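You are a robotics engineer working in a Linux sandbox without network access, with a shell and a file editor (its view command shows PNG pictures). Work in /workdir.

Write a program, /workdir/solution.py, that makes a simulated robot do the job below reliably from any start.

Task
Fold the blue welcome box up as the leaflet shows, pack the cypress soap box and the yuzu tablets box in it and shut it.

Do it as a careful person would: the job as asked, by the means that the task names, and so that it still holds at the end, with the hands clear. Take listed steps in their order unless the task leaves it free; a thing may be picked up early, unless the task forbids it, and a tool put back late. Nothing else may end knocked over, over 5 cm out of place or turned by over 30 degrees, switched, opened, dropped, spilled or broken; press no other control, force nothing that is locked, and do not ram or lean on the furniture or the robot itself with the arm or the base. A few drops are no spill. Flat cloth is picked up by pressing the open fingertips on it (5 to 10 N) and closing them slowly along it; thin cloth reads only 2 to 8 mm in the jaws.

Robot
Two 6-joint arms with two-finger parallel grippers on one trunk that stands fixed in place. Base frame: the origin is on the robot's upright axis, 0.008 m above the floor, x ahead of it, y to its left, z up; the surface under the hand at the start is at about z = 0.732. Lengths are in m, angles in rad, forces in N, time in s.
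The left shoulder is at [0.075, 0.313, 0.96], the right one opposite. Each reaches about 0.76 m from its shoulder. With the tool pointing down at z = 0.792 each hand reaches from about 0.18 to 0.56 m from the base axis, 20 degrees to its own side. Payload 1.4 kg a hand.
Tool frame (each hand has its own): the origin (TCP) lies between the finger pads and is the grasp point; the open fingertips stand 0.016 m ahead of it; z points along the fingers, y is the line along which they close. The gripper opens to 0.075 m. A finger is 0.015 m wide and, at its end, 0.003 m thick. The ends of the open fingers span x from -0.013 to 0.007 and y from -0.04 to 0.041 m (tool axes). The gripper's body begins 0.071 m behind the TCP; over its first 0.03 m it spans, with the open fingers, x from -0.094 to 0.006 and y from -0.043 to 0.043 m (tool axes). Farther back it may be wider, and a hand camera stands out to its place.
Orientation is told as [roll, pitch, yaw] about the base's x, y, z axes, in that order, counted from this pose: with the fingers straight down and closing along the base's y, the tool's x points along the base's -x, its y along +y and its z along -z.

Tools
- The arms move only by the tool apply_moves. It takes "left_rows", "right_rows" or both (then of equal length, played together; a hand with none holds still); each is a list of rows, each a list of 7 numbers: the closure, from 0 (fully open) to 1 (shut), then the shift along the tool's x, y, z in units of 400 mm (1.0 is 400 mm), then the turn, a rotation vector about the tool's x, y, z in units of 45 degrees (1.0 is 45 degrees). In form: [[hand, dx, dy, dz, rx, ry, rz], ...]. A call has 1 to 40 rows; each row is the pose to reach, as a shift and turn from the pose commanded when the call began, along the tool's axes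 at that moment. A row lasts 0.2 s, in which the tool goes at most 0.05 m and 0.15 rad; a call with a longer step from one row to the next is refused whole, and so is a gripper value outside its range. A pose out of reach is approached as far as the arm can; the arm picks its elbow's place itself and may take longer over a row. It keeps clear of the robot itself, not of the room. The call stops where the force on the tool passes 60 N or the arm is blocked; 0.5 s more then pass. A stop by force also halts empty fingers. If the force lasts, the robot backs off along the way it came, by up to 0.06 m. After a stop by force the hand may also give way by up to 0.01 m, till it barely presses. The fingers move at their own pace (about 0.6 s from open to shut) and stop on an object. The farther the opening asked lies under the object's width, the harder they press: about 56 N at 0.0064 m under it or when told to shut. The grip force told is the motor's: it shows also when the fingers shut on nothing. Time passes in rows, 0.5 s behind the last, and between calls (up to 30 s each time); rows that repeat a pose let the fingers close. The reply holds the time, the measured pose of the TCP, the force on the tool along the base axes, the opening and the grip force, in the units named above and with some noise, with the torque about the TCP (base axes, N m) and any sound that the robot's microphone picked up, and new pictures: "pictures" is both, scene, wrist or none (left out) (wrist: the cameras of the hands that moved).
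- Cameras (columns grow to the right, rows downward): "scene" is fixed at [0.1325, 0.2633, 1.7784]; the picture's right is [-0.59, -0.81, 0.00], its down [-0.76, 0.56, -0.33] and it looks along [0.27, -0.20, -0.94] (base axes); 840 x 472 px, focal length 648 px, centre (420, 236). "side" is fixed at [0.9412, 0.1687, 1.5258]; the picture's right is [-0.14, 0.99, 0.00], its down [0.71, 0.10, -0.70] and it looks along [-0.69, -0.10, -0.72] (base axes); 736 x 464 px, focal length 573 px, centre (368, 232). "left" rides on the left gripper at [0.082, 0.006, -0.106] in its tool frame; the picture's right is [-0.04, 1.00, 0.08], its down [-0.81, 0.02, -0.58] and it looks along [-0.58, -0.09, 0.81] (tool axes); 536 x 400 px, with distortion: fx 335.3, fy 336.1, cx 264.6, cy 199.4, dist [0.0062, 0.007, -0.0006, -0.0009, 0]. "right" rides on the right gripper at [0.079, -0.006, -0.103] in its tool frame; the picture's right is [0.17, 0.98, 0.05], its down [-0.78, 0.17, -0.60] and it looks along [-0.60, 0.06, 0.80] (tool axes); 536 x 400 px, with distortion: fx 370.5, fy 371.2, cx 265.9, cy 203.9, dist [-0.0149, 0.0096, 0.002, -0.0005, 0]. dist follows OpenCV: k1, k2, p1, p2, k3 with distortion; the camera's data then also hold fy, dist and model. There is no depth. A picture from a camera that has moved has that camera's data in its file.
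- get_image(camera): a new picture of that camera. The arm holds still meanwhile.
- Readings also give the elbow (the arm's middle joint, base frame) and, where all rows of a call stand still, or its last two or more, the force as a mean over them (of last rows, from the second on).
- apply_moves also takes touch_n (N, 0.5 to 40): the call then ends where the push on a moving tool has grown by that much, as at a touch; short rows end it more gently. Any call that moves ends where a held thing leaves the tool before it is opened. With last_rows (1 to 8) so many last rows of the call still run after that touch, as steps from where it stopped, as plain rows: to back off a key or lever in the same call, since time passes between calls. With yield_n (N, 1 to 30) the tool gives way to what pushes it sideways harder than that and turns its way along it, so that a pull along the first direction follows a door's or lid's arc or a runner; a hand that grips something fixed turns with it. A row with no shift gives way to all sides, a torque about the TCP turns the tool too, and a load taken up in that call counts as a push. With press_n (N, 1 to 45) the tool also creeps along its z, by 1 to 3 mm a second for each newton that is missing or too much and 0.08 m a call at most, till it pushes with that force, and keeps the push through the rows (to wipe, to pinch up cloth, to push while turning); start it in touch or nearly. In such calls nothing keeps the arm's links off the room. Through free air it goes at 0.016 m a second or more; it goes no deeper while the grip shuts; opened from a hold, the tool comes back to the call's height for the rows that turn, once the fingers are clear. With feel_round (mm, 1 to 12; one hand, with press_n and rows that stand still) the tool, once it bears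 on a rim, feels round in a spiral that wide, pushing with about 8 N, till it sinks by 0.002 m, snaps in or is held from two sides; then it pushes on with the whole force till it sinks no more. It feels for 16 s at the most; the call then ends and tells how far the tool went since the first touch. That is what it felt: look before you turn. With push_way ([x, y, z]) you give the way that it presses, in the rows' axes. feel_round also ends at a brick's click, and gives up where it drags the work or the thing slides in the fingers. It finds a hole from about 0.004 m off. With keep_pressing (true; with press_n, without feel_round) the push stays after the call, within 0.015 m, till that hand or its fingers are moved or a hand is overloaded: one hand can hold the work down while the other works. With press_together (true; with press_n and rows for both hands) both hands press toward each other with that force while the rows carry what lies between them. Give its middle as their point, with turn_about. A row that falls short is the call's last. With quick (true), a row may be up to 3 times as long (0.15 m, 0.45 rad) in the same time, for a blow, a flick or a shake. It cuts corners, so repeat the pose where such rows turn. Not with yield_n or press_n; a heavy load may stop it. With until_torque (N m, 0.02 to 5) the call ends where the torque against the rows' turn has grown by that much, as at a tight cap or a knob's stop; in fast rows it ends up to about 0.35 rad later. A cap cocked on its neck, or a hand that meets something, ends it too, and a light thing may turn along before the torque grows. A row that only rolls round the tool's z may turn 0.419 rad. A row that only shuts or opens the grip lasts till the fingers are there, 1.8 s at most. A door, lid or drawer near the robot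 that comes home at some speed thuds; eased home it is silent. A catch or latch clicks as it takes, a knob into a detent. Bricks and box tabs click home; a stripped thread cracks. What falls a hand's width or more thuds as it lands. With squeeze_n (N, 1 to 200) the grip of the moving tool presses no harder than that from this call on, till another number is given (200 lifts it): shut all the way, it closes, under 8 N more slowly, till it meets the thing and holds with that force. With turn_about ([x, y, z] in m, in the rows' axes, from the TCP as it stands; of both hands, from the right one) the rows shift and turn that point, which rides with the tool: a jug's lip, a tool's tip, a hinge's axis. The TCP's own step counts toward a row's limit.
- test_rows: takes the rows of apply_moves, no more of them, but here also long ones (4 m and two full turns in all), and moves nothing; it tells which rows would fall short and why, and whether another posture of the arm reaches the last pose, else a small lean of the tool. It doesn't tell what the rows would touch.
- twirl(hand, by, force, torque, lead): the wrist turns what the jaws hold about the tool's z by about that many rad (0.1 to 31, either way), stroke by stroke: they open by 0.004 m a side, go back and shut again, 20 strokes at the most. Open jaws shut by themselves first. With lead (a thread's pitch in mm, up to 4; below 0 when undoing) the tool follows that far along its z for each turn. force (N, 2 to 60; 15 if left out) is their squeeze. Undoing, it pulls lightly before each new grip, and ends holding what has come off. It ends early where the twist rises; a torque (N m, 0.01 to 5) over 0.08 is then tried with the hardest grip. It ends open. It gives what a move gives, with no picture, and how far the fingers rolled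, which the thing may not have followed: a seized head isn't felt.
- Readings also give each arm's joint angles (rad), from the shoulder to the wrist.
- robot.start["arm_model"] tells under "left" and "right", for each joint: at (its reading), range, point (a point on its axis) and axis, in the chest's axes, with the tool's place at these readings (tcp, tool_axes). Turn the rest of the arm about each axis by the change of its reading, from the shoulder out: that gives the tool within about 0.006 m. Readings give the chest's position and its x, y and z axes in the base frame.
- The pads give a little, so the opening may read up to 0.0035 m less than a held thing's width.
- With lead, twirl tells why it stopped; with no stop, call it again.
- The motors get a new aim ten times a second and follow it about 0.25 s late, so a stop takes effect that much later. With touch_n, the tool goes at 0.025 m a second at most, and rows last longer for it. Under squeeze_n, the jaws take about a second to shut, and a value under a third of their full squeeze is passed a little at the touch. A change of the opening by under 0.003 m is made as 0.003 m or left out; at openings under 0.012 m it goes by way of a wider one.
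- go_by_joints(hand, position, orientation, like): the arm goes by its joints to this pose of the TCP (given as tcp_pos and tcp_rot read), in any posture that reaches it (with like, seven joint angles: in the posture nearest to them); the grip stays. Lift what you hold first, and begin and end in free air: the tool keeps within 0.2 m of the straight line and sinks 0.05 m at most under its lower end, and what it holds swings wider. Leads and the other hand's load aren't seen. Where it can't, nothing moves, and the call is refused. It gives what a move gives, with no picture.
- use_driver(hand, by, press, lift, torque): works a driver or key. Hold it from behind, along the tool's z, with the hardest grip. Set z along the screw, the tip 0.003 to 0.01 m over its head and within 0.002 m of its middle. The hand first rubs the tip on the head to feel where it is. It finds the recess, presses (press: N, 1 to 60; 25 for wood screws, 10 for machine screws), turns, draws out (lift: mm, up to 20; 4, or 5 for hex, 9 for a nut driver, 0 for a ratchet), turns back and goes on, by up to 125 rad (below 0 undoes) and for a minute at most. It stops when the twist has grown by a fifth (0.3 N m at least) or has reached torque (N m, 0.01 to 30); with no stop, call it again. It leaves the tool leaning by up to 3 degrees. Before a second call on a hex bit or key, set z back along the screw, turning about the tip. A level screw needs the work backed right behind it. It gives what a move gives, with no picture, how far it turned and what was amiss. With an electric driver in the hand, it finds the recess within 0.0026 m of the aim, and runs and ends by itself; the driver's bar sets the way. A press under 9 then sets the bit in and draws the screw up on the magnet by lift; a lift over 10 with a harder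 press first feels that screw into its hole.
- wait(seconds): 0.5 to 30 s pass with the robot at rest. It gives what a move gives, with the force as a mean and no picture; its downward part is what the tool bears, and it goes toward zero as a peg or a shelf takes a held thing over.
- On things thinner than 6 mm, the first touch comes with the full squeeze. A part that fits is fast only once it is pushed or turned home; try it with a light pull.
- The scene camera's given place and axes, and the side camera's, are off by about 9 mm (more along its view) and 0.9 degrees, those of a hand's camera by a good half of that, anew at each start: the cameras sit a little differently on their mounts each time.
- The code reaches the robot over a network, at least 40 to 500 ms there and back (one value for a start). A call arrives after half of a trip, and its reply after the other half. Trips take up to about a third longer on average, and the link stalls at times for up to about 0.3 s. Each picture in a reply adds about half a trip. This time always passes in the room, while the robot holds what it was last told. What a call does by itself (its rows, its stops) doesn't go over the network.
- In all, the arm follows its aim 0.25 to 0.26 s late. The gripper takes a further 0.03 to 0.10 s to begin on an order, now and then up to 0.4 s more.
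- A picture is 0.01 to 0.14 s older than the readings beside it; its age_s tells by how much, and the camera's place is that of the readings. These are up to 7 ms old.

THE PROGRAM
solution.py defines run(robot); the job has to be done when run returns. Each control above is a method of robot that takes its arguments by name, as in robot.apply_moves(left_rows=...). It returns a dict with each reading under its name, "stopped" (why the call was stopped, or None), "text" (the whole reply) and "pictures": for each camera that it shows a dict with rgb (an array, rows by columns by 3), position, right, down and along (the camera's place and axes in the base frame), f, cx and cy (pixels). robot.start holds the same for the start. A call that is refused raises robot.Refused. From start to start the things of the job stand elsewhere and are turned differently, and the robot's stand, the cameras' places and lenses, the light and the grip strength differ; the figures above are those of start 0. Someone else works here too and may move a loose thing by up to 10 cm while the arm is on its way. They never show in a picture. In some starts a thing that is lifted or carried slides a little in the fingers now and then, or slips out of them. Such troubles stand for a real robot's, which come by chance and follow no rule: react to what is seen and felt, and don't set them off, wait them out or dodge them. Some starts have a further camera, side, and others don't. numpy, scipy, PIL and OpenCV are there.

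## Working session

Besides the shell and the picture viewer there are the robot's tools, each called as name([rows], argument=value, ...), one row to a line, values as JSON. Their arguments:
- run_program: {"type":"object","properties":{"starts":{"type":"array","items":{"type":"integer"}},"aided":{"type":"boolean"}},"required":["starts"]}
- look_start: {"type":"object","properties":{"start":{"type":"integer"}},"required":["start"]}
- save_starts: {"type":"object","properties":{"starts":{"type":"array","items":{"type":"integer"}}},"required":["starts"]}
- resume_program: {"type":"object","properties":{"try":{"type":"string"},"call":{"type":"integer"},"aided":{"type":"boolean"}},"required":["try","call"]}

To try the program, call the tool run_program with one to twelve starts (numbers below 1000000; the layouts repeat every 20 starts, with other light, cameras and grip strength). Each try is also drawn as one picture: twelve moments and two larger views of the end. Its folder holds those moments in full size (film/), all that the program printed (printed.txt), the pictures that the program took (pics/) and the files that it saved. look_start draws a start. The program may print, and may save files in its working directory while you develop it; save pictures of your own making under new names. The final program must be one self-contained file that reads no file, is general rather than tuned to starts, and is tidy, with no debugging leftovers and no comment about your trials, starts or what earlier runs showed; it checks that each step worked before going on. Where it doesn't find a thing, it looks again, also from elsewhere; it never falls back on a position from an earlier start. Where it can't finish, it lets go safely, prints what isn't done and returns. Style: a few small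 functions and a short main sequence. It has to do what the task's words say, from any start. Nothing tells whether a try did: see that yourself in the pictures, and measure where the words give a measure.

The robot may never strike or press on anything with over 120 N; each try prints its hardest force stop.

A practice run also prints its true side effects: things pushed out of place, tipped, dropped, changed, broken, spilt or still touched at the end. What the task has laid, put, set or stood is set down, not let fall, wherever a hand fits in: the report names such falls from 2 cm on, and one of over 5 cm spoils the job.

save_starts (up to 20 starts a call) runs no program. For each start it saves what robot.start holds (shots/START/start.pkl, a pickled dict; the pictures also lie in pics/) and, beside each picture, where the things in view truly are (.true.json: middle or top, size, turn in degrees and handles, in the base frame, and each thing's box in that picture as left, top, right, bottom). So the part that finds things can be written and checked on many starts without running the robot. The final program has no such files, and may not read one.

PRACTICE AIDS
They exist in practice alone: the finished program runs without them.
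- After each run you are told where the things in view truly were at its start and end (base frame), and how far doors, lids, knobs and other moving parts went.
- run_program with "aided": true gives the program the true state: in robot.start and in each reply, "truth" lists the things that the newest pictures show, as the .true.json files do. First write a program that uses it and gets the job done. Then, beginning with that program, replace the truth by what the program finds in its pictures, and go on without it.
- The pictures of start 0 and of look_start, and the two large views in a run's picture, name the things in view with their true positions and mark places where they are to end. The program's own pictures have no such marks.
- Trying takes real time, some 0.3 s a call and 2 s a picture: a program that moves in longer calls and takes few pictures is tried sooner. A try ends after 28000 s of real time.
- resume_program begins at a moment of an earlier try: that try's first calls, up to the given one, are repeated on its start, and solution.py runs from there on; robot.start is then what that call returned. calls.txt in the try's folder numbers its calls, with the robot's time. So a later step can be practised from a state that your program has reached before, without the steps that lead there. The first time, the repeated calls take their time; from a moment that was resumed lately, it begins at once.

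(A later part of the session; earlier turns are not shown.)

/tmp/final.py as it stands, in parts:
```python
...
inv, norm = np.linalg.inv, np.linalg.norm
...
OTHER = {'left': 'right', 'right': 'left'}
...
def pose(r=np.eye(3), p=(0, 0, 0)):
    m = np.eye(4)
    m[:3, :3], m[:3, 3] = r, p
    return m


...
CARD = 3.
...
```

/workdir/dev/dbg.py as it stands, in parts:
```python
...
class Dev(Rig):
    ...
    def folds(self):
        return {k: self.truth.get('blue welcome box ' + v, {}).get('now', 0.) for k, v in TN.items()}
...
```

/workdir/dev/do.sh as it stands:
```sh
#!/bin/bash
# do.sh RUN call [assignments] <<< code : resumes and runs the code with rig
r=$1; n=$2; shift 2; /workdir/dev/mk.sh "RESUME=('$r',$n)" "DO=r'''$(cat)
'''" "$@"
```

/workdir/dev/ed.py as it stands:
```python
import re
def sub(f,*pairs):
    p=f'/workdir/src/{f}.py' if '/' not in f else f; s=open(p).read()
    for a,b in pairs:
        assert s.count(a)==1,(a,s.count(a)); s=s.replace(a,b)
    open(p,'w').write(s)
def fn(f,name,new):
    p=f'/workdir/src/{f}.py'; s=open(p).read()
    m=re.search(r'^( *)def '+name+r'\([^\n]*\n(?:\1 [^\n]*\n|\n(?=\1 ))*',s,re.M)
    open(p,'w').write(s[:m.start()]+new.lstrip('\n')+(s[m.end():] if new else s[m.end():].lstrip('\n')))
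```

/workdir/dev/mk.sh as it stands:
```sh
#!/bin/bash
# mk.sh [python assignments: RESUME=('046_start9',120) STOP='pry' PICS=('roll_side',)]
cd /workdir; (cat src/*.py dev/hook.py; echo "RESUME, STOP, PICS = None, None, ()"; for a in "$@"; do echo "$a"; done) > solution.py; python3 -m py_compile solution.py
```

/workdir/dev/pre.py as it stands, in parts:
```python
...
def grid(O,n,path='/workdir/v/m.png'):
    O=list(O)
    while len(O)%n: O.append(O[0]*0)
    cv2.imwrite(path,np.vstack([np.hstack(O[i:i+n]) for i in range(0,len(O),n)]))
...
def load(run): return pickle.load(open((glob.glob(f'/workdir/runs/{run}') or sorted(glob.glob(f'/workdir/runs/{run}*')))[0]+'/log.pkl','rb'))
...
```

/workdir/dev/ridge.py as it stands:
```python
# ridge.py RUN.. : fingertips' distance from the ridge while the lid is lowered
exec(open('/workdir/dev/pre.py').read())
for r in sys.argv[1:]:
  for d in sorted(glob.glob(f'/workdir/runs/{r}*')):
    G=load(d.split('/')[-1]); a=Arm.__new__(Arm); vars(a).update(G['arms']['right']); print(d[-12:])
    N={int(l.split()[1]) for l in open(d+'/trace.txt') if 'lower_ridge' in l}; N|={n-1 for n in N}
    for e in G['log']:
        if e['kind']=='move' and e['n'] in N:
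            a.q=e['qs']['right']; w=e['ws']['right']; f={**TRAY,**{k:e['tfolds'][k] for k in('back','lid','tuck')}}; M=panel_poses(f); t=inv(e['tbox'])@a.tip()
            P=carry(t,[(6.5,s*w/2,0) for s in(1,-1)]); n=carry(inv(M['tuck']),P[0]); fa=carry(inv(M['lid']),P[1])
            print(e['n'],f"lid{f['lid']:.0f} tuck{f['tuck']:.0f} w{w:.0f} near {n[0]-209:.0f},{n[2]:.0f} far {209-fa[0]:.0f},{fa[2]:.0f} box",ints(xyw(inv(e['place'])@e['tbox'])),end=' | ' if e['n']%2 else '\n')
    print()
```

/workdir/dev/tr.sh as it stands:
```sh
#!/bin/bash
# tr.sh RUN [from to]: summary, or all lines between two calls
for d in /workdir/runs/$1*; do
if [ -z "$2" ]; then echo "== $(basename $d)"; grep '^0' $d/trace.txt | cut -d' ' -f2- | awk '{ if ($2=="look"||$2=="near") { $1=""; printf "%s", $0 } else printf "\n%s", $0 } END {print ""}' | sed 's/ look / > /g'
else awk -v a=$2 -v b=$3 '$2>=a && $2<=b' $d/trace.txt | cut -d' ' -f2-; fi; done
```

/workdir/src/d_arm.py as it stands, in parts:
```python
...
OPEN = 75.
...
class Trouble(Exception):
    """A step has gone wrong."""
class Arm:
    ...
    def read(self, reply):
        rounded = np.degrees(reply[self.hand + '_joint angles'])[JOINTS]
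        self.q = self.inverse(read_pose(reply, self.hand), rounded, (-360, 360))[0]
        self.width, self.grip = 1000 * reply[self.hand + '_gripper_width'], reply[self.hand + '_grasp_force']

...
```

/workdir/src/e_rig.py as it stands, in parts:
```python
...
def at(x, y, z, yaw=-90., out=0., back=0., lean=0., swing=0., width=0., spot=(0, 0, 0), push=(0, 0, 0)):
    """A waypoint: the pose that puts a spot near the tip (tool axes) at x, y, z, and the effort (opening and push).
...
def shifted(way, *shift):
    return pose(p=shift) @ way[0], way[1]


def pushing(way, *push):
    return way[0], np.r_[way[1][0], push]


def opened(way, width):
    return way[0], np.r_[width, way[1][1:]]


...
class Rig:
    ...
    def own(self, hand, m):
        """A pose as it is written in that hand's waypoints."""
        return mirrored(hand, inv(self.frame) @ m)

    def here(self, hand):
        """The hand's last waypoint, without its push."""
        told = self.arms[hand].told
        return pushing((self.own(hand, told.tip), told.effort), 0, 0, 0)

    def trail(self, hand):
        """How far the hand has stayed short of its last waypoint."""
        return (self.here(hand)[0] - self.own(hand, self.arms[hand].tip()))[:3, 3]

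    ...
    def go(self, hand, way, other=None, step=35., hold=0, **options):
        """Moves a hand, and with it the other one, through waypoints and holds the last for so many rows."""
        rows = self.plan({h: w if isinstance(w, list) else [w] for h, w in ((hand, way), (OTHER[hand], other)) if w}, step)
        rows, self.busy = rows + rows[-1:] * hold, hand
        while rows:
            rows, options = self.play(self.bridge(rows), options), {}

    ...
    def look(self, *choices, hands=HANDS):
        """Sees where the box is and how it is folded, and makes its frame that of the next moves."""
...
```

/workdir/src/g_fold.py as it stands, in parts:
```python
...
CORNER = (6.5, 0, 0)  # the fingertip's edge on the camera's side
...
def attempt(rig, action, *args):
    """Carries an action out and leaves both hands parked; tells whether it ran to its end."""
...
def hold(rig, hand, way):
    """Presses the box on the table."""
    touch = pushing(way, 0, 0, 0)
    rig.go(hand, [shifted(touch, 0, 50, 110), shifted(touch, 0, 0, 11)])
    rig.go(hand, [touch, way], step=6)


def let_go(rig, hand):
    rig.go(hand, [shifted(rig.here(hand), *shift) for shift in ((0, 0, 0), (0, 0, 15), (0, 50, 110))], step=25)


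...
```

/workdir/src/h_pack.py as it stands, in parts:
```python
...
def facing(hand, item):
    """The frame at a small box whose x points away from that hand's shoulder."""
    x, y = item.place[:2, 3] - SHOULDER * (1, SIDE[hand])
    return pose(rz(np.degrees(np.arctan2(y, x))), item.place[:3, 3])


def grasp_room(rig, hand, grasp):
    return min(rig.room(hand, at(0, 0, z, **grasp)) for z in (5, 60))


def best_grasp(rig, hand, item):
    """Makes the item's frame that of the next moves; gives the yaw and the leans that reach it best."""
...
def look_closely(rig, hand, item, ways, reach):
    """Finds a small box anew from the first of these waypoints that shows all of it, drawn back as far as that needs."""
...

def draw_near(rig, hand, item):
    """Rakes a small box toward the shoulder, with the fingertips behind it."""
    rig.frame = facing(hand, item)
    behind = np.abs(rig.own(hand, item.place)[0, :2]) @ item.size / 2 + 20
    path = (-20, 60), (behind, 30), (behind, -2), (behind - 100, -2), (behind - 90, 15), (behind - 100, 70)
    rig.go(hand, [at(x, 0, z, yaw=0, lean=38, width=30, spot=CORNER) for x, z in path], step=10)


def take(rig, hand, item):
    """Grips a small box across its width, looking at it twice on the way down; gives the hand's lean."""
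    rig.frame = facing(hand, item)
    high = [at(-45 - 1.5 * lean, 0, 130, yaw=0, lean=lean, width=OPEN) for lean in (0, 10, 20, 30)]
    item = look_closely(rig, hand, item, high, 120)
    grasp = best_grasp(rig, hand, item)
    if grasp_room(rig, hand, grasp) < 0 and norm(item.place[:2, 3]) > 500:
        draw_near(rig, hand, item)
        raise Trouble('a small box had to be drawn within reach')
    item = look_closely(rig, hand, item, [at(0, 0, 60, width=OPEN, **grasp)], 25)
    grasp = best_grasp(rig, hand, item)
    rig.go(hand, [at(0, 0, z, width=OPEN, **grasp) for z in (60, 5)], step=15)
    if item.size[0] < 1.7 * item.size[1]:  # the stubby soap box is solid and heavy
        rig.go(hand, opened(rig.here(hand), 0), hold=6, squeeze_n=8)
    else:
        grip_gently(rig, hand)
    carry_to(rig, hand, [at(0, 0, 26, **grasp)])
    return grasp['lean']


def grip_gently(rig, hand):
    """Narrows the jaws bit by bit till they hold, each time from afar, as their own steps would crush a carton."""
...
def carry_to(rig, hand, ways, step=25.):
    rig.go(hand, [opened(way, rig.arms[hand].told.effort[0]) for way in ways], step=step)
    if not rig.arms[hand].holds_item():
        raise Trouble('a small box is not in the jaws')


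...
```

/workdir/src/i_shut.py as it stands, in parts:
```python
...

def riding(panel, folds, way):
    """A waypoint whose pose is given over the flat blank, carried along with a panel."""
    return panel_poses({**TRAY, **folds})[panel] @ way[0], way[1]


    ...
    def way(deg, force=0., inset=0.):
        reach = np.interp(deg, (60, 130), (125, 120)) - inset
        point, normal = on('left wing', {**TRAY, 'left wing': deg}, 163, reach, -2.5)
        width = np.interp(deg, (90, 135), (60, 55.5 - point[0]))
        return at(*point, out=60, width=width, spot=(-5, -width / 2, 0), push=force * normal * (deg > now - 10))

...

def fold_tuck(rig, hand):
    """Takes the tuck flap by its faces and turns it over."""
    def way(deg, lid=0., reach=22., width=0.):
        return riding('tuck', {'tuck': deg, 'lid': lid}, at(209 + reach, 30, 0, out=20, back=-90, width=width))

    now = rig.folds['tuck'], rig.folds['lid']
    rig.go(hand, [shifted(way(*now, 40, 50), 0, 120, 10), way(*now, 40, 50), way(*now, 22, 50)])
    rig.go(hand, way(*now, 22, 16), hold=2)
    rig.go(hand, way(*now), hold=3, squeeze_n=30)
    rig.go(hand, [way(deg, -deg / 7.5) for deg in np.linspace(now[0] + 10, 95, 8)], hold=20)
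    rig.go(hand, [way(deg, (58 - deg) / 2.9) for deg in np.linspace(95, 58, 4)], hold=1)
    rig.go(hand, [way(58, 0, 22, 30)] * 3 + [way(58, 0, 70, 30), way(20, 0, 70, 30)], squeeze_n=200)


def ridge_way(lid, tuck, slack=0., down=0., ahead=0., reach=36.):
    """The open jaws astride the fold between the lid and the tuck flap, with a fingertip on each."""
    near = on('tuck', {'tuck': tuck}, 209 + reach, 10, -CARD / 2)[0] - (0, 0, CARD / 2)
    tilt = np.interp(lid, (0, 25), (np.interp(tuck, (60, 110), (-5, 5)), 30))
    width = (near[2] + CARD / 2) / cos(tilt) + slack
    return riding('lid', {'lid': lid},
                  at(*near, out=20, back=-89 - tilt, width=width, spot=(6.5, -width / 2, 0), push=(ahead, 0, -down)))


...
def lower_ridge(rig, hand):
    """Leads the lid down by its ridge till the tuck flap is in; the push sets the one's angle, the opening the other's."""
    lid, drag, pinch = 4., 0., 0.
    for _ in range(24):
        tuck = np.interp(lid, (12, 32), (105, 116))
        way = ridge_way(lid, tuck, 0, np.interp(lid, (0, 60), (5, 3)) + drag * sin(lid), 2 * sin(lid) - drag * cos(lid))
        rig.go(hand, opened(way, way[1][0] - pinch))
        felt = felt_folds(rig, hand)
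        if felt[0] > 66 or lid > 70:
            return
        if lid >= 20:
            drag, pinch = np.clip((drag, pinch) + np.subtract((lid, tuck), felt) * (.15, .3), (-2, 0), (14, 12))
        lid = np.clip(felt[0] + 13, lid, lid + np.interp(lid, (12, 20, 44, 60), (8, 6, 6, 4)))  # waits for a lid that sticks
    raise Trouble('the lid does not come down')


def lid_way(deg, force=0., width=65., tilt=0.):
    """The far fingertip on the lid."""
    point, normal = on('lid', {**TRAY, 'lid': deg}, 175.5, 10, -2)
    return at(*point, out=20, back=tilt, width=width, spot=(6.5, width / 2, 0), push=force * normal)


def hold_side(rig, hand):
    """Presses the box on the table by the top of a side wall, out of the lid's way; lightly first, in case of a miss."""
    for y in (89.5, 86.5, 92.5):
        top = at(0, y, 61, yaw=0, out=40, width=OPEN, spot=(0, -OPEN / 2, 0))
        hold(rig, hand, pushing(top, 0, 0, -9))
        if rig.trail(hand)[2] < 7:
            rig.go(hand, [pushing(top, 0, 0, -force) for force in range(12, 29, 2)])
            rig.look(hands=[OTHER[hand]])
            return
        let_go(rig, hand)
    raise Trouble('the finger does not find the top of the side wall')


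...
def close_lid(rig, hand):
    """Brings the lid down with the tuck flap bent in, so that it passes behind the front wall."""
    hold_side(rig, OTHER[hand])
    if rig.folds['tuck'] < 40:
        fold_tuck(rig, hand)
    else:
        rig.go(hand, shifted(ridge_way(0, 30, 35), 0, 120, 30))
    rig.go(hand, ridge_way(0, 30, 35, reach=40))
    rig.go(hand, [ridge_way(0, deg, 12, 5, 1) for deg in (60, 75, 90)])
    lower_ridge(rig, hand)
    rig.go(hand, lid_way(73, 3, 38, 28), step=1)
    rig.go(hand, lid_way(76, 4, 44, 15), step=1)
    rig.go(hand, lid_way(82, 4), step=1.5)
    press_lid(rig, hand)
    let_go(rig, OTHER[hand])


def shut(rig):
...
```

```bash
cd /workdir && python3 - <<'E'
import sys; sys.path.insert(0,'dev')
from ed import *
fn('h_pack','draw_near','''
def draw_near(rig, hand, item):
    """Rakes a small box toward the shoulder, with the fingertips behind it; gives it as it should lie then."""
    rig.frame = facing(hand, item)
    behind = np.abs(rig.own(hand, item.place)[0, :2]) @ item.size / 2 + 20
    path = (-20, 60), (behind, 30), (behind, -2), (behind - 100, -2), (behind - 90, 15), (behind - 100, 70)
    rig.go(hand, [at(x, 0, z, yaw=0, lean=38, width=30, spot=CORNER) for x, z in path], step=10)
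    return item._replace(place=pose(p=-80 * rig.frame[:3, 0]) @ item.place)


def come_over(rig, hand, item):
    """Finds a small box anew from high above it, and draws it near if it lies too far off for a grip."""
    high = [at(-45 - 1.5 * lean, 0, 130, yaw=0, lean=lean, width=OPEN) for lean in (0, 10, 20, 30)]
    for _ in range(3):
        rig.frame = facing(hand, item)
        item = look_closely(rig, hand, item, high, 120)
        if norm(item.place[:2, 3]) < 500 or grasp_room(rig, hand, best_grasp(rig, hand, item)) > 0:
            return item
        item = draw_near(rig, hand, item)
    raise Trouble('a small box stays out of reach')
''')
fn('h_pack','take','''
def take(rig, hand, item):
    """Grips a small box across its width, looking at it twice on the way down; gives the hand's lean."""
    item = come_over(rig, hand, item)
    item = look_closely(rig, hand, item, [at(0, 0, 60, width=OPEN, **best_grasp(rig, hand, item))], 25)
    grasp = best_grasp(rig, hand, item)
    rig.go(hand, [at(0, 0, z, width=OPEN, **grasp) for z in (60, 5)], step=15)
    if item.size[0] < 1.7 * item.size[1]:  # the stubby soap box is solid and heavy
        rig.go(hand, opened(rig.here(hand), 0), hold=6, squeeze_n=8)
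    else:
        grip_gently(rig, hand)
    carry_to(rig, hand, [at(0, 0, 26, **grasp)])
    return grasp['lean']
''')
sub('i_shut',("""209 + reach, 10, -CARD / 2)""","""209 + reach, RIDGE, -CARD / 2)"""),
("""175.5, 10, -2)""","""175.5, RIDGE, -2)"""),
("""def riding(panel""","""RIDGE = -15.  # the lid is led from a little beyond its middle, toward the holding hand, about which the box would turn


def riding(panel"""),
("lid, drag, pinch = 4., 0., 0.","lid, drag, pinch = 12., 0., 0."),
("""    for y in (89.5, 86.5, 92.5):
        top = at(0, y, 61, yaw=0, out=40, width=OPEN, spot=(0, -OPEN / 2, 0))
        hold(rig, hand, pushing(top, 0, 0, -9))
        if rig.trail(hand)[2] < 7:
            rig.go(hand, [pushing(top, 0, 0, -force) for force in range(12, 29, 2)])
            rig.look(hands=[OTHER[hand]])
            return
        let_go(rig, hand)
""","""    for y in (88, 85.5, 91):
        top = at(0, y, 61, yaw=0, out=40, width=OPEN, spot=(0, -OPEN / 2, 0))
        hold(rig, hand, pushing(top, 0, 0, -9))
        if rig.trail(hand)[2] < 7:
            rig.go(hand, [pushing(top, 0, 0, -force) for force in range(12, 35, 2)])
            if holds_side(rig, hand):
                rig.look(hands=[OTHER[hand]])
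                return
        let_go(rig, hand)
        rig.look(hands=[OTHER[hand]])
"""),
("""def hold_side(rig, hand):""","""def holds_side(rig, hand):
    \"\"\"Whether a finger that presses hard on the top of a side wall is still up there.\"\"\"
    return rig.trail(hand)[2] < 13


def hold_side(rig, hand):"""),
("""    if rig.folds['tuck'] < 40:
        fold_tuck(rig, hand)
    else:
        rig.go(hand, shifted(ridge_way(0, 30, 35), 0, 120, 30))
    rig.go(hand, ridge_way(0, 30, 35, reach=40))
    rig.go(hand, [ridge_way(0, deg, 12, 5, 1) for deg in (60, 75, 90)])
""","""    if rig.folds['tuck'] < 48:
        fold_tuck(rig, hand)
        rig.folds['lid'] = 1.
    else:
        rig.go(hand, shifted(ridge_way(0, 30, 35), 0, 120, 30))
    rig.go(hand, [ridge_way(rig.folds['lid'], deg, slack, reach=43) for deg, slack in ((30, 35), (48, 20))])
    for w in [ridge_way(lid, deg, 12, down, 1, 41) for lid, deg, down in ((6, 60, 3), (9, 75, 4), (9, 90, 5))]: rig.go(hand, w)
"""))
E
sed -i "s/if 'lower_ridge' in l}; N|={n-1 for n in N}/if 'lower_ridge' in l}; N|={n-k for n in N for k in (1,2,3,4)}/" dev/ridge.py
dev/mk.sh "RESUME=('120_start400',1041)" "ONCE=True"
```

```text
(no output)
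```

resume_program(try="120_start400", call=1041, aided=true)

```text
start 400: the program ran to its end; ended at 2415 s after 37 calls; force stops 1, the hardest at 60 N; side effects: none; picture: runs/121_start400/film.png
truly, at the start (base frame, m): blue welcome box middle [0.265, -0.015, 0.734], turned -92.0 degrees; cypress soap box middle [0.455, -0.228, 0.741], turned -89.0 degrees; blue welcome box inside top [0.269, -0.015, 0.735], turned -92.0 degrees; yuzu tablets box middle [0.445, 0.401, 0.741], turned -53.0 degrees; blue welcome box right back ear middle [0.341, -0.13, 0.734], turned to 0.0 degrees (shut 90.0, open 0.0); blue welcome box back wall middle [0.346, -0.017, 0.734], turned to -0.0 degrees (shut 90.0, open 0.0); blue welcome box right outer wall middle [0.262, -0.138, 0.734], turned to -0.0 degrees (shut 90.0, open 0.0); blue welcome box left back ear middle [0.348, 0.095, 0.734], turned to 0.0 degrees (shut 90.0, open 0.0); blue welcome box right wall top middle [0.261, -0.17, 0.734], turned to -0.0 degrees (shut 90.0, open 0.0); blue welcome box right lid wing middle [0.422, -0.123, 0.734], turned to 0.0 degrees (shut 90.0, open 0.0); blue welcome box left inner wall middle [0.271, 0.171, 0.734], turned to -0.0 degrees (shut 90.0, open 0.0); blue welcome box left lid wing middle [0.428, 0.083, 0.734], turned to 0.0 degrees (shut 90.0, open 0.0); blue welcome box left wall top middle [0.27, 0.14, 0.734], turned to -0.0 degrees (shut 90.0, open 0.0); blue welcome box lid middle [0.425, -0.02, 0.734], turned to -0.0 degrees (shut 90.0, open 0.0); blue welcome box right inner wall middle [0.26, -0.201, 0.734], turned to -0.0 degrees (shut 90.0, open 0.0); blue welcome box right front ear middle [0.183, -0.125, 0.734], turned to -0.0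 degrees (shut 90.0, open 0.0)
truly, at the end (base frame, m): blue welcome box middle [0.373, -0.004, 0.734], turned -88.0 degrees; cypress soap box middle [0.387, 0.003, 0.744], turned 93.0 degrees; blue welcome box inside top [0.377, -0.004, 0.735], turned -88.0 degrees; yuzu tablets box middle [0.388, -0.009, 0.761], turned -89.0 degrees; blue welcome box right wall top middle [0.376, -0.094, 0.791], turned to 93.8 degrees (shut 90.0, open 0.0); blue welcome box left wall top middle [0.37, 0.086, 0.791], turned to 94.2 degrees (shut 90.0, open 0.0); blue welcome box left front ear middle [0.341, 0.085, 0.762], turned to 89.4 degrees (shut 90.0, open 0.0); blue welcome box right outer wall middle [0.376, -0.098, 0.763], turned to 89.5 degrees (shut 90.0, open 0.0); blue welcome box right lid wing middle [0.376, -0.085, 0.77], turned to 93.9 degrees (shut 90.0, open 0.0); blue welcome box right inner wall middle [0.376, -0.091, 0.763], turned to 85.5 degrees (shut 90.0, open 0.0); blue welcome box left outer wall middle [0.37, 0.089, 0.763], turned to 89.5 degrees (shut 90.0, open 0.0); blue welcome box left lid wing middle [0.371, 0.077, 0.77], turned to 91.0 degrees (shut 90.0, open 0.0); blue welcome box left inner wall middle [0.37, 0.082, 0.763], turned to 85.1 degrees (shut 90.0, open 0.0); blue welcome box right back ear middle [0.404, -0.093, 0.761], turned to 89.5 degrees (shut 90.0, open 0.0); blue welcome box left back ear middle [0.398, 0.087, 0.761], turned to 89.5 degrees (shut 90.0, open 0.0); blue welcome box tuck flap middle [0.324, -0.006, 0.765], turned to 90.2 degrees (shut 90.0, open 0.0)
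truly, parts that move: blue welcome box right back ear turns from 90 (shut) to 0 (open) degrees: 0 at the start, -2.1 to 152.8 on the way, 89.5 at the end; blue welcome box back wall turns from 90 (shut) to 0 (open) degrees: -0 at the start, -0 to 137 on the way, 91 at the end; blue welcome box right outer wall turns from 90 (shut) to 0 (open) degrees: -0 at the start, -3.6 to 90.4 on the way, 89.5 at the end; blue welcome box left back ear turns from 90 (shut) to 0 (open) degrees: 0 at the start, -2.1 to 150.6 on the way, 89.5 at the end; blue welcome box right wall top turns from 90 (shut) to 0 (open) degrees: -0 at the start, -0.5 to 98.9 on the way, 93.8 at the end; blue welcome box right lid wing turns from 90 (shut) to 0 (open) degrees: 0 at the start, -0.2 to 159.3 on the way, 93.9 at the end; blue welcome box left inner wall turns from 90 (shut) to 0 (open) degrees: -0 at the start, -0 to 103.7 on the way, 85.1 at the end; blue welcome box left lid wing turns from 90 (shut) to 0 (open) degrees: 0 at the start, -0.7 to 157.8 on the way, 91 at the end
STOP 2710 s
```

```bash
cd /workdir; python3 dev/ridge.py 121; dev/tr.sh 121 1041 1100 | cut -c1-110 | grep -v lower_ridge
```

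```text
121_start400
1053 lid3 tuck53 w52 near 36,-3 far -24,-25 box 1,-1,1 | 1054 lid7 tuck67 w48 near 33,-1 far -9,-18 box 1,-1,1
1055 lid12 tuck75 w53 near 34,-0 far 4,-19 box 1,-1,1 | 1056 lid16 tuck90 w56 near 34,0 far 21,-19 box 1,-1,1
1057 lid17 tuck98 w38 near 34,0 far 21,-2 box 1,-1,1 | 1058 lid22 tuck107 w39 near 34,-1 far 29,-1 box 1,-1,1
1059 lid24 tuck111 w39 near 35,-1 far 31,-0 box 1,-1,1 | 1060 lid32 tuck116 w39 near 35,-1 far 35,-1 box 1,-1,1
1061 lid38 tuck116 w39 near 35,-1 far 35,-1 box 1,-1,1 | 1062 lid44 tuck116 w39 near 35,-0 far 36,-2 box 1,-1,1
1063 lid50 tuck117 w39 near 34,-1 far 35,-2 box 1,-1,1 | 1064 lid55 tuck117 w39 near 34,-0 far 36,-2 box 1,-1,1
1065 lid59 tuck117 w39 near 35,-1 far 35,-2 box 1,-1,1 | 1066 lid63 tuck117 w39 near 35,-1 far 35,-2 box 1,-1,1
1067 lid67 tuck117 w39 near 35,-1 far 35,-2 box 1,-1,1 | 
1041 close_lid right
1042 hold+3 || l 0,120,49 e0,3,1
1043 hold+4 || l -3,119,35 e-3,2,-2
1044 hold_side+6 |box -2,-3,0| l -7,118,29 e-7,1,-8
1046   look 373,-5,1 e0,0,0 front89+1 back90-1 lfe90-0 lbe90-0 lw91+2 lo90-1 lt94-5 li85+4 rfe89+0 rbe89+0 rw9
1047 fold_tuck+6 || r 53,31,179 e0,1,-2
1048 fold_tuck+7 || r 51,31,174 e-2,1,-7
1049 fold_tuck+8 || r 52,31,176 e-1,1,-5 w2
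1050 fold_tuck+9 back=87 lid=-5 tuck=89|| r 50,32,162 e-2,2,2 w2
1051 fold_tuck+10 back=90 lid=2 tuck=56|| r 35,33,169 e1,3,-2 w2
1052 fold_tuck+11 tuck=50|| r 26,33,219 e-3,3,-6
1053 close_lid+8 tuck=53|| r 44,-17,185 e-2,4,-8
1054 close_lid+9 lid=7 tuck=67|| r 29,-16,170 e0,6,-10
1055 close_lid+9 lid=12 tuck=75|| r 21,-16,159 e-2,6,-7
1056 close_lid+9 lid=16 tuck=90|| r 17,-14,144 e-7,7,-11
1068 close_lid+11 lid=74 tuck=105|| r -32,-15,70 e-4,6,-5
1069 close_lid+12 lid=83 tuck=96|| r -39,-16,64 e-6,5,-10
1070 close_lid+13 lid=87 tuck=92|| r -50,-16,65 e-5,5,-9
1071 press_lid+2 lid=92 tuck=88|| r -51,-17,59 e-5,4,-5
1072 press_lid+3 || r -51,-16,58 e-5,5,-6
1073 press_lid+3 || r -51,-16,58 e-5,5,-6
1074 press_lid+3 || r -51,-16,58 e-5,5,-6
1075 press_lid+4 lid=90 tuck=90|| r -52,-16,71 e-6,5,-9
1076 press_lid+5 || r -50,-18,156 e-3,4,-8
1077 let_go+1 || l 0,169,144 e-2,-2,-3
1078 park+2 || l -103,223,175 e2,-2,0 r -106,228,171 e-1,3,-4
1078 STOP
```

```bash
cd /workdir && python3 - <<'E'
exec(open('/workdir/dev/pre.py').read())
L=load('121_start400')['log']; P=[e for e in L if e['kind']=='pic']
O=[]
for im,c in ((cv2.imread('/workdir/runs/119_start400/pics/1065_right.png'),None),(P[1]['pic']['rgb'][...,::-1].copy(),None)):
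    O.append((255*(cv2.resize(im[100:380,130:430],None,fx=2.4,fy=2.4,interpolation=cv2.INTER_CUBIC)/255.)**.65).astype(np.uint8))
grid(O,2)
E
```

```text
(no output)
```

View /workdir/v/m.png

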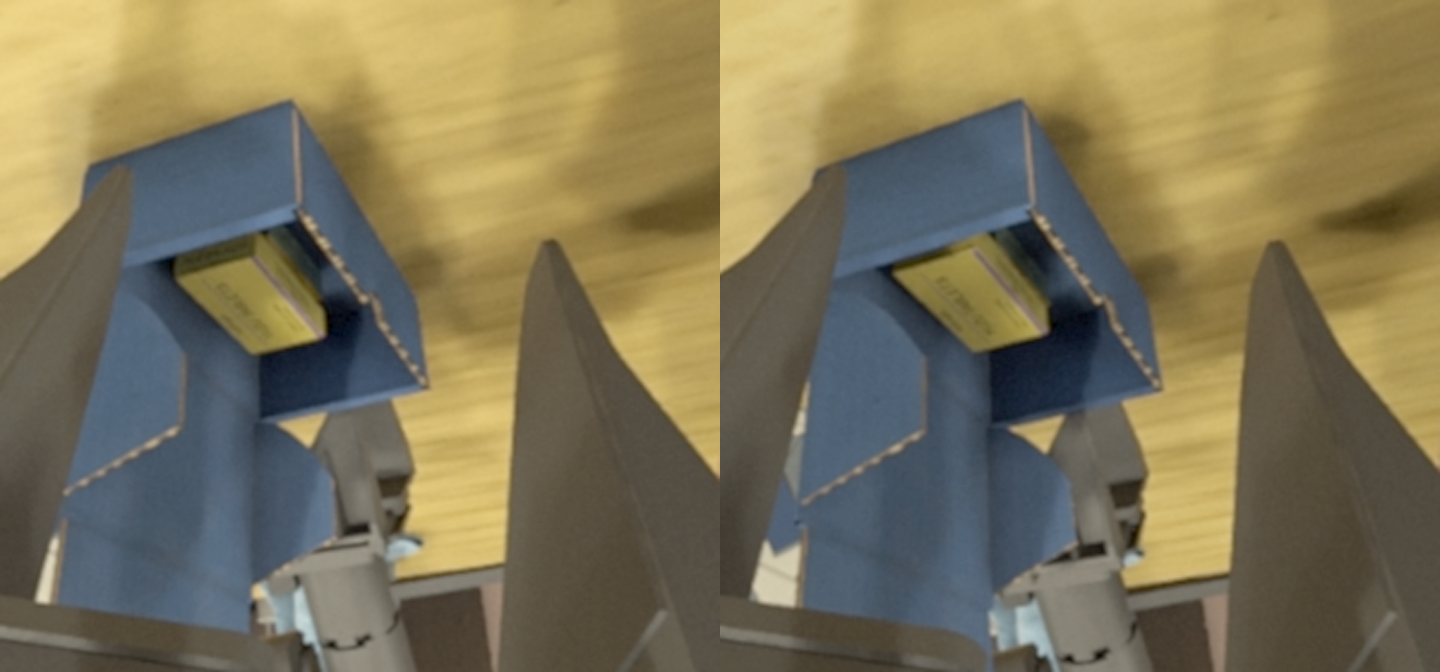

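```bash
cd /workdir && python3 - <<'E'
import sys; sys.path.insert(0,'dev')
from ed import *
sub('i_shut',("""def holds_side(rig, hand):
    \"\"\"Whether a finger that presses hard on the top of a side wall is still up there.\"\"\"
    return rig.trail(hand)[2] < 13


""",""),
("""def fold_tuck(rig, hand):""","""def holds_side(rig, hand):
    \"\"\"Whether a finger that presses hard on the top of a side wall is still up there.\"\"\"
    return rig.trail(hand)[2] < 13.5


def fold_tuck(rig, hand):"""),
("""    rig.go(hand, [way(deg, -deg / 7.5) for deg in np.linspace(now[0] + 10, 95, 8)], hold=20)
""","""    for deg in np.linspace(now[0] + 10, 95, 8):
        rig.go(hand, way(deg, -deg / 7.5), hold=20 if deg == 95 else 0)
        if not holds_side(rig, OTHER[hand]):
            raise Trouble('the holding finger has slipped off')
"""),
("""way(20, 0, 70, 30)], squeeze_n=200)
""","""way(20, 0, 70, 30)], squeeze_n=200)
    rig.folds.update(lid=1., tuck=50.)
"""),
("""    if rig.folds['tuck'] < 48:
        fold_tuck(rig, hand)
        rig.folds['lid'] = 1.
""","""    if rig.folds['tuck'] < 40:
        fold_tuck(rig, hand)
"""),
("""    for w in [ridge_way(lid, deg, 12, down, 1, 41) for lid, deg, down in ((6, 60, 3), (9, 75, 4), (9, 90, 5))]: rig.go(hand, w)
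""","""    rig.go(hand, [ridge_way(lid, deg, 12, down, 1, 41) for lid, deg, down in ((6, 60, 3), (9, 75, 4), (9, 90, 5))], step=8)
"""))
E
dev/do.sh 120_start400 1041 <<'E'
old=dict(globals()); exec(open('/workdir/keep/src_119/i_shut.py').read(),old)
attempt(rig,old['close_lid'],'right')
rig.look([{'lid': lid, 'tuck': tuck} for lid in range(-9, 94, 3) for tuck in (0, 40, 55, 70, min(105, 178 - lid))])
shut(rig)
E
```

```text
(no output)
```

resume_program(try="120_start400", call=1041, aided=true)

```text
start 400: the program ran to its end; ended at 2742 s after 146 calls; force stops 0; side effects: none; picture: runs/122_start400/film.png
truly, at the start (base frame, m): blue welcome box middle [0.265, -0.015, 0.734], turned -92.0 degrees; cypress soap box middle [0.455, -0.228, 0.741], turned -89.0 degrees; blue welcome box inside top [0.269, -0.015, 0.735], turned -92.0 degrees; yuzu tablets box middle [0.445, 0.401, 0.741], turned -53.0 degrees; blue welcome box right back ear middle [0.341, -0.13, 0.734], turned to 0.0 degrees (shut 90.0, open 0.0); blue welcome box back wall middle [0.346, -0.017, 0.734], turned to -0.0 degrees (shut 90.0, open 0.0); blue welcome box right outer wall middle [0.262, -0.138, 0.734], turned to -0.0 degrees (shut 90.0, open 0.0); blue welcome box left back ear middle [0.348, 0.095, 0.734], turned to 0.0 degrees (shut 90.0, open 0.0); blue welcome box right wall top middle [0.261, -0.17, 0.734], turned to -0.0 degrees (shut 90.0, open 0.0); blue welcome box right lid wing middle [0.422, -0.123, 0.734], turned to 0.0 degrees (shut 90.0, open 0.0); blue welcome box left inner wall middle [0.271, 0.171, 0.734], turned to -0.0 degrees (shut 90.0, open 0.0); blue welcome box left lid wing middle [0.428, 0.083, 0.734], turned to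 0.0 degrees (shut 90.0, open 0.0); blue welcome box left wall top middle [0.27, 0.14, 0.734], turned to -0.0 degrees (shut 90.0, open 0.0); blue welcome box lid middle [0.425, -0.02, 0.734], turned to -0.0 degrees (shut 90.0, open 0.0); blue welcome box right inner wall middle [0.26, -0.201, 0.734], turned to -0.0 degrees (shut 90.0, open 0.0); blue welcome box right front ear middle [0.183, -0.125, 0.734], turned to -0.0 degrees (shut 90.0, open 0.0)
truly, at the end (base frame, m): blue welcome box middle [0.403, -0.021, 0.734], turned -67.0 degrees; cypress soap box middle [0.407, -0.011, 0.744], turned 109.0 degrees; yuzu tablets box middle [0.411, -0.022, 0.761], turned -72.0 degrees; blue welcome box tuck flap middle [0.352, -0.042, 0.848], turned to 41.4 degrees (shut 90.0, open 0.0); blue welcome box left wall top middle [0.368, 0.062, 0.791], turned to 94.4 degrees (shut 90.0, open 0.0); blue welcome box left lid wing middle [0.369, 0.053, 0.804], turned to 90.9 degrees (shut 90.0, open 0.0); blue welcome box right lid wing middle [0.431, -0.097, 0.804], turned to 93.8 degrees (shut 90.0, open 0.0); blue welcome box right front ear middle [0.411, -0.115, 0.761], turned to 89.5 degrees (shut 90.0, open 0.0); blue welcome box right wall top middle [0.437, -0.105, 0.791], turned to 93.7 degrees (shut 90.0, open 0.0); blue welcome box left outer wall middle [0.367, 0.065, 0.763], turned to 89.5 degrees (shut 90.0, open 0.0); blue welcome box left inner wall middle [0.37, 0.059, 0.763], turned to 84.9 degrees (shut 90.0, open 0.0); blue welcome box right outer wall middle [0.439, -0.108, 0.763], turned to 89.5 degrees (shut 90.0, open 0.0); blue welcome box right inner wall middle [0.436, -0.101, 0.763], turned to 85.6 degrees (shut 90.0, open 0.0); blue welcome box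 front wall middle [0.355, -0.041, 0.762], turned to 90.6 degrees (shut 90.0, open 0.0); blue welcome box lid middle [0.412, -0.017, 0.821], turned to 53.3 degrees (shut 90.0, open 0.0); blue welcome box back wall middle [0.45, -0.002, 0.763], turned to 90.8 degrees (shut 90.0, open 0.0)
truly, parts that move: blue welcome box right back ear turns from 90 (shut) to 0 (open) degrees: 0 at the start, 0 to 89.5 on the way, 89.5 at the end; blue welcome box back wall turns from 90 (shut) to 0 (open) degrees: -0 at the start, -0 to 91.3 on the way, 90.8 at the end; blue welcome box right outer wall turns from 90 (shut) to 0 (open) degrees: -0 at the start, -0 to 89.6 on the way, 89.5 at the end; blue welcome box left back ear turns from 90 (shut) to 0 (open) degrees: 0 at the start, 0 to 89.6 on the way, 89.5 at the end; blue welcome box right wall top turns from 90 (shut) to 0 (open) degrees: -0 at the start, -0 to 93.8 on the way, 93.7 at the end; blue welcome box right lid wing turns from 90 (shut) to 0 (open) degrees: 0 at the start, 0 to 93.9 on the way, 93.8 at the end; blue welcome box left inner wall turns from 90 (shut) to 0 (open) degrees: -0 at the start, -0 to 85.2 on the way, 84.9 at the end; blue welcome box left lid wing turns from 90 (shut) to 0 (open) degrees: 0 at the start, 0 to 91 on the way, 90.9 at the end
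FAILED the lid stands open by 35 degrees 743 s
```

```bash
cd /workdir; dev/tr.sh 122 | cut -c1-160; python3 dev/ridge.py 122 | tail -n +8; dev/tr.sh 122 1090 1130 | cut -c1-110 | head -32
```

```text
== 122_start400

1041 close_lid right > 374,-6,1 e0,0,-1 front89+1 back90-1 lfe89+0 lbe90-0 lw91+2 lo90-1 lt94-5 li85+5 rfe89+0 rbe89+0 rw94+2 ro90+0 rt94-4 ri86+4
1075   c 12,7,89 z3 t0 y 11,-5,-92 z21 t0 > 388,-8,11 e0,-2,0 lid53+2 tuck39-3
1078 open_lid right > 389,-11,10 e0,-1,-1 > 387,-12,11 e-1,0,0 lid-5-0 tuck39+0
1091 close_lid right > 387,-14,11 e0,0,0
1129   c 10,8,88 z3 t0 y 9,-4,-94 z21 t0 > 394,-14,17 e-1,-1,0 lid53+2 tuck41-1
1132 open_lid right > 396,-20,16 e-1,-1,-1 > 396,-19,17 e0,-1,0 lid-5-0 tuck41-0
1145 close_lid right > 398,-25,16 e-1,0,-1
1152 ! close_lid+7 right hand : row 2 (row 2: joint 4 at its end (1 is at the shoulder); short by 0.031 m and 0.017 rad)
1152 TROUBLE a move has ended early (out of reach)
1155   c 10,8,88 z3 t0 y 9,-4,-94 z21 t0 > 396,-26,17 e1,-1,0 lid-5-0 tuck41-1
1158 close_lid right > 399,-28,16 e1,-1,-1
1184   c 8,8,86 z3 t0 y 7,-4,-95 z21 t0 > 402,-25,22 e-1,-1,-1 lid53+2 tuck41-1
1187 FAILED the lid stands open by 35 degrees
1063 lid72 tuck67 w35 near 18,-2 far 17,-6 box 16,-1,10 | 1064 lid75 tuck67 w35 near 18,-2 far 17,-7 box 16,-1,10
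1108 lid3 tuck55 w2 near 15,2 far -9,12 box 1,-2,0
1109 lid3 tuck52 w30 near 60,-21 far -62,6 box 1,-2,0 | 1110 lid4 tuck54 w52 near 36,-3 far -24,-25 box 1,-2,0
1111 lid29 tuck72 w57 near 23,0 far 26,-24 box 1,-2,0 | 1112 lid34 tuck80 w39 near 24,0 far 23,-5 box 1,-2,0
1113 lid43 tuck80 w39 near 21,0 far 28,-2 box 1,-2,0 | 1114 lid46 tuck80 w34 near 17,1 far 26,-2 box 2,-2,1
1115 lid56 tuck74 w28 near 14,-0 far 20,-2 box 11,0,6 | 1116 lid62 tuck72 w28 near 13,0 far 20,-3 box 11,0,6
1117 lid67 tuck71 w28 near 14,-1 far 18,-2 box 12,-1,6 | 1118 lid72 tuck70 w28 near 14,-1 far 17,-4 box 12,-1,6
1164 lid-5 tuck41 w53 near 64,-7 far -62,-15 box -1,1,1
1165 lid0 tuck46 w53 near 33,-4 far -26,-32 box -1,1,1 | 1166 lid30 tuck67 w56 near 20,0 far 26,-27 box -1,1,1
1167 lid35 tuck73 w38 near 20,1 far 21,-9 box 1,1,2 | 1168 lid45 tuck74 w38 near 20,1 far 27,-2 box 1,1,2
1169 lid48 tuck75 w33 near 17,1 far 23,-2 box 3,0,3 | 1170 lid56 tuck72 w28 near 15,-1 far 18,-1 box 9,0,6
1171 lid61 tuck71 w28 near 14,-1 far 18,-2 box 9,0,6 | 1172 lid66 tuck69 w28 near 14,-1 far 17,-4 box 9,0,6
1173 lid71 tuck68 w28 near 14,-2 far 16,-4 box 10,0,6 | 
1091   look 387,-12,11 e-1,0,0 lid-5-0 tuck39+0
1091 close_lid right
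1092 hold+3 || l 0,119,47 e0,2,-1
1093 hold+4 || l 0,119,35 e0,2,-2
1094 hold_side+6 || l -5,119,28 e-5,3,-9
1096   look 387,-14,11 e0,0,0 
1097 fold_tuck+6 || r 46,32,168 e-5,2,-9
1098 fold_tuck+7 || r 47,31,169 e-4,1,-8
1099 fold_tuck+8 lid=-3 tuck=36|| r 50,30,172 e0,0,-5 w2
1100 fold_tuck+10 tuck=46|| r 49,30,170 e0,0,-5 w2
1101 fold_tuck+10 lid=-5 tuck=52|| r 49,30,169 e0,0,-3 w2
1102 fold_tuck+10 tuck=57|| r 47,30,168 e-2,0,-3 w2
1103 fold_tuck+10 tuck=64|| r 48,30,167 e-2,0,-2 w2
1104 fold_tuck+10 tuck=70|| r 48,30,166 e-2,0,-1 w2
1105 fold_tuck+10 lid=-6 tuck=77|| r 49,30,164 e-2,0,0 w2
1106 fold_tuck+10 tuck=83|| r 50,30,163 e-1,0,1 w2
1107 fold_tuck+10 tuck=90|| r 51,30,161 e-2,0,2 w2
1108 fold_tuck+13 lid=3 tuck=55|| r 34,31,168 e-1,1,-3 w2
1109 fold_tuck+14 tuck=52|| r 25,31,218 e-4,1,-7
1110 close_lid+7 tuck=54|| r 43,-18,185 e-2,3,-8
1111 close_lid+8 back=90 lid=29 tuck=72|| r 9,-15,141 e-16,6,-14
1112 lower_ridge+6 lid=34 tuck=80|| r -4,-15,132 e-22,6,-12
1113 lower_ridge+6 lid=43|| r -13,-15,119 e-23,6,-13
1114 lower_ridge+6 lid=46|| r -15,-14,117 e-19,7,-7
1115 lower_ridge+6 lid=56 tuck=74|box 11,0,6| r -17,-13,108 e-16,8,-10
1116 lower_ridge+6 lid=62 tuck=72|box 11,0,6| r -21,-11,101 e-14,10,-11
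1117 lower_ridge+6 lid=67|box 12,-1,6| r -26,-12,94 e-14,9,-12
1118 lower_ridge+6 lid=72 tuck=70|box 12,-1,6| r -29,-11,86 e-12,10,-12
1119 close_lid+10 lid=84 tuck=56|box 12,-1,6| r -40,-15,62 e-11,6,-12
1120 close_lid+11 tuck=52|box 12,-1,6| r -43,-16,64 e-10,5,-11
1121 close_lid+12 lid=86 tuck=49|box 12,-1,6| r -51,-17,66 e-5,4,-7
1122 press_lid+2 tuck=41|box 12,-1,6| r -50,-17,65 e-4,4,0
```

```bash
cd /workdir && dev/mk.sh "RESUME=('120_start400',1041)" "ONCE=True"
```

```text
(no output)
```

resume_program(try="120_start400", call=1041, aided=true)

```text
start 400: the program ran to its end; ended at 2423 s after 43 calls; force stops 0; side effects: none; picture: runs/123_start400/film.png
truly, at the start (base frame, m): blue welcome box middle [0.265, -0.015, 0.734], turned -92.0 degrees; cypress soap box middle [0.455, -0.228, 0.741], turned -89.0 degrees; blue welcome box inside top [0.269, -0.015, 0.735], turned -92.0 degrees; yuzu tablets box middle [0.445, 0.401, 0.741], turned -53.0 degrees; blue welcome box right back ear middle [0.341, -0.13, 0.734], turned to 0.0 degrees (shut 90.0, open 0.0); blue welcome box back wall middle [0.346, -0.017, 0.734], turned to -0.0 degrees (shut 90.0, open 0.0); blue welcome box right outer wall middle [0.262, -0.138, 0.734], turned to -0.0 degrees (shut 90.0, open 0.0); blue welcome box left back ear middle [0.348, 0.095, 0.734], turned to 0.0 degrees (shut 90.0, open 0.0); blue welcome box right wall top middle [0.261, -0.17, 0.734], turned to -0.0 degrees (shut 90.0, open 0.0); blue welcome box right lid wing middle [0.422, -0.123, 0.734], turned to 0.0 degrees (shut 90.0, open 0.0); blue welcome box left inner wall middle [0.271, 0.171, 0.734], turned to -0.0 degrees (shut 90.0, open 0.0); blue welcome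 box left lid wing middle [0.428, 0.083, 0.734], turned to 0.0 degrees (shut 90.0, open 0.0); blue welcome box left wall top middle [0.27, 0.14, 0.734], turned to -0.0 degrees (shut 90.0, open 0.0); blue welcome box lid middle [0.425, -0.02, 0.734], turned to -0.0 degrees (shut 90.0, open 0.0); blue welcome box right inner wall middle [0.26, -0.201, 0.734], turned to -0.0 degrees (shut 90.0, open 0.0); blue welcome box right front ear middle [0.183, -0.125, 0.734], turned to -0.0 degrees (shut 90.0, open 0.0)
truly, at the end (base frame, m): blue welcome box middle [0.379, -0.007, 0.734], turned -88.0 degrees; cypress soap box middle [0.394, 0.001, 0.744], turned 92.0 degrees; blue welcome box inside top [0.383, -0.007, 0.735], turned -88.0 degrees; yuzu tablets box middle [0.396, -0.011, 0.761], turned -89.0 degrees; blue welcome box right wall top middle [0.382, -0.097, 0.791], turned to 93.8 degrees (shut 90.0, open 0.0); blue welcome box left wall top middle [0.376, 0.084, 0.791], turned to 94.1 degrees (shut 90.0, open 0.0); blue welcome box right outer wall middle [0.383, -0.1, 0.763], turned to 89.5 degrees (shut 90.0, open 0.0); blue welcome box right lid wing middle [0.382, -0.087, 0.771], turned to 93.8 degrees (shut 90.0, open 0.0); blue welcome box right inner wall middle [0.382, -0.093, 0.763], turned to 85.5 degrees (shut 90.0, open 0.0); blue welcome box left outer wall middle [0.376, 0.087, 0.763], turned to 89.5 degrees (shut 90.0, open 0.0); blue welcome box left lid wing middle [0.377, 0.075, 0.771], turned to 91.0 degrees (shut 90.0, open 0.0); blue welcome box tuck flap middle [0.331, -0.008, 0.768], turned to 91.3 degrees (shut 90.0, open 0.0); blue welcome box front wall middle [0.328, -0.008, 0.762], turned to 89.3 degrees (shut 90.0, open 0.0);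 blue welcome box lid middle [0.38, -0.007, 0.792], turned to 88.3 degrees (shut 90.0, open 0.0); blue welcome box back wall middle [0.43, -0.005, 0.763], turned to 90.9 degrees (shut 90.0, open 0.0)
truly, parts that move: blue welcome box right back ear turns from 90 (shut) to 0 (open) degrees: 0 at the start, 0 to 0 on the way, 0 at the end; blue welcome box back wall turns from 90 (shut) to 0 (open) degrees: -0 at the start, -0 to 91.3 on the way, 90.9 at the end; blue welcome box right outer wall turns from 90 (shut) to 0 (open) degrees: -0 at the start, -0 to 89.5 on the way, 89.5 at the end; blue welcome box left back ear turns from 90 (shut) to 0 (open) degrees: 0 at the start, 0 to 0 on the way, 0 at the end; blue welcome box right wall top turns from 90 (shut) to 0 (open) degrees: -0 at the start, -0 to 93.8 on the way, 93.8 at the end; blue welcome box right lid wing turns from 90 (shut) to 0 (open) degrees: 0 at the start, 0 to 93.9 on the way, 93.8 at the end; blue welcome box left inner wall turns from 90 (shut) to 0 (open) degrees: -0 at the start, -0 to 85.2 on the way, 85.1 at the end; blue welcome box left lid wing turns from 90 (shut) to 0 (open) degrees: 0 at the start, 0 to 91 on the way, 91 at the end
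STOP 196 s
```

```bash
cd /workdir; python3 dev/ridge.py 123; tail -5 runs/123*/trace.txt | cut -c1-100
```

```text
123_start400
1058 lid3 tuck54 w2 near 15,1 far -10,12 box 2,0,2
1059 lid1 tuck49 w30 near 64,-17 far -63,8 box 2,0,2 | 1060 lid2 tuck50 w52 near 36,-3 far -26,-27 box 2,0,2
1061 lid15 tuck90 w56 near 32,0 far 20,-21 box 2,0,2 | 1062 lid17 tuck102 w38 near 34,0 far 24,-2 box 2,0,2
1063 lid23 tuck108 w39 near 33,0 far 31,-2 box 1,0,2 | 1064 lid25 tuck117 w39 near 36,-0 far 36,-1 box 1,0,2
1065 lid32 tuck118 w39 near 36,0 far 37,-1 box 1,0,2 | 1066 lid38 tuck118 w39 near 36,-0 far 37,-1 box 1,0,2
1067 lid44 tuck118 w39 near 36,0 far 37,-2 box 1,0,2 | 1068 lid50 tuck118 w39 near 36,-0 far 37,-2 box 1,0,2
1069 lid55 tuck118 w40 near 36,-2 far 36,-1 box 2,0,2 | 1070 lid59 tuck118 w39 near 36,-2 far 36,-1 box 2,0,2
1071 lid62 tuck118 w39 near 37,-2 far 35,-1 box 2,0,2 | 1072 lid67 tuck118 w40 near 36,-1 far 36,-2 box 2,0,2

1 1081 press_lid+4 lid=88 tuck=91|box 7,-1,1| r -51,-18,70 e-5,3,-9
1 1082 press_lid+5 |box 7,-1,1| r -50,-17,157 e-4,4,-8
1 1083 let_go+1 |box 6,-3,1| l -3,170,137 e-5,-1,-10
1 1084 park+2 |box 6,-3,1| l -106,225,169 e-1,0,-6 r -106,226,171 e-1,1,-4
0 1084 STOP
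```

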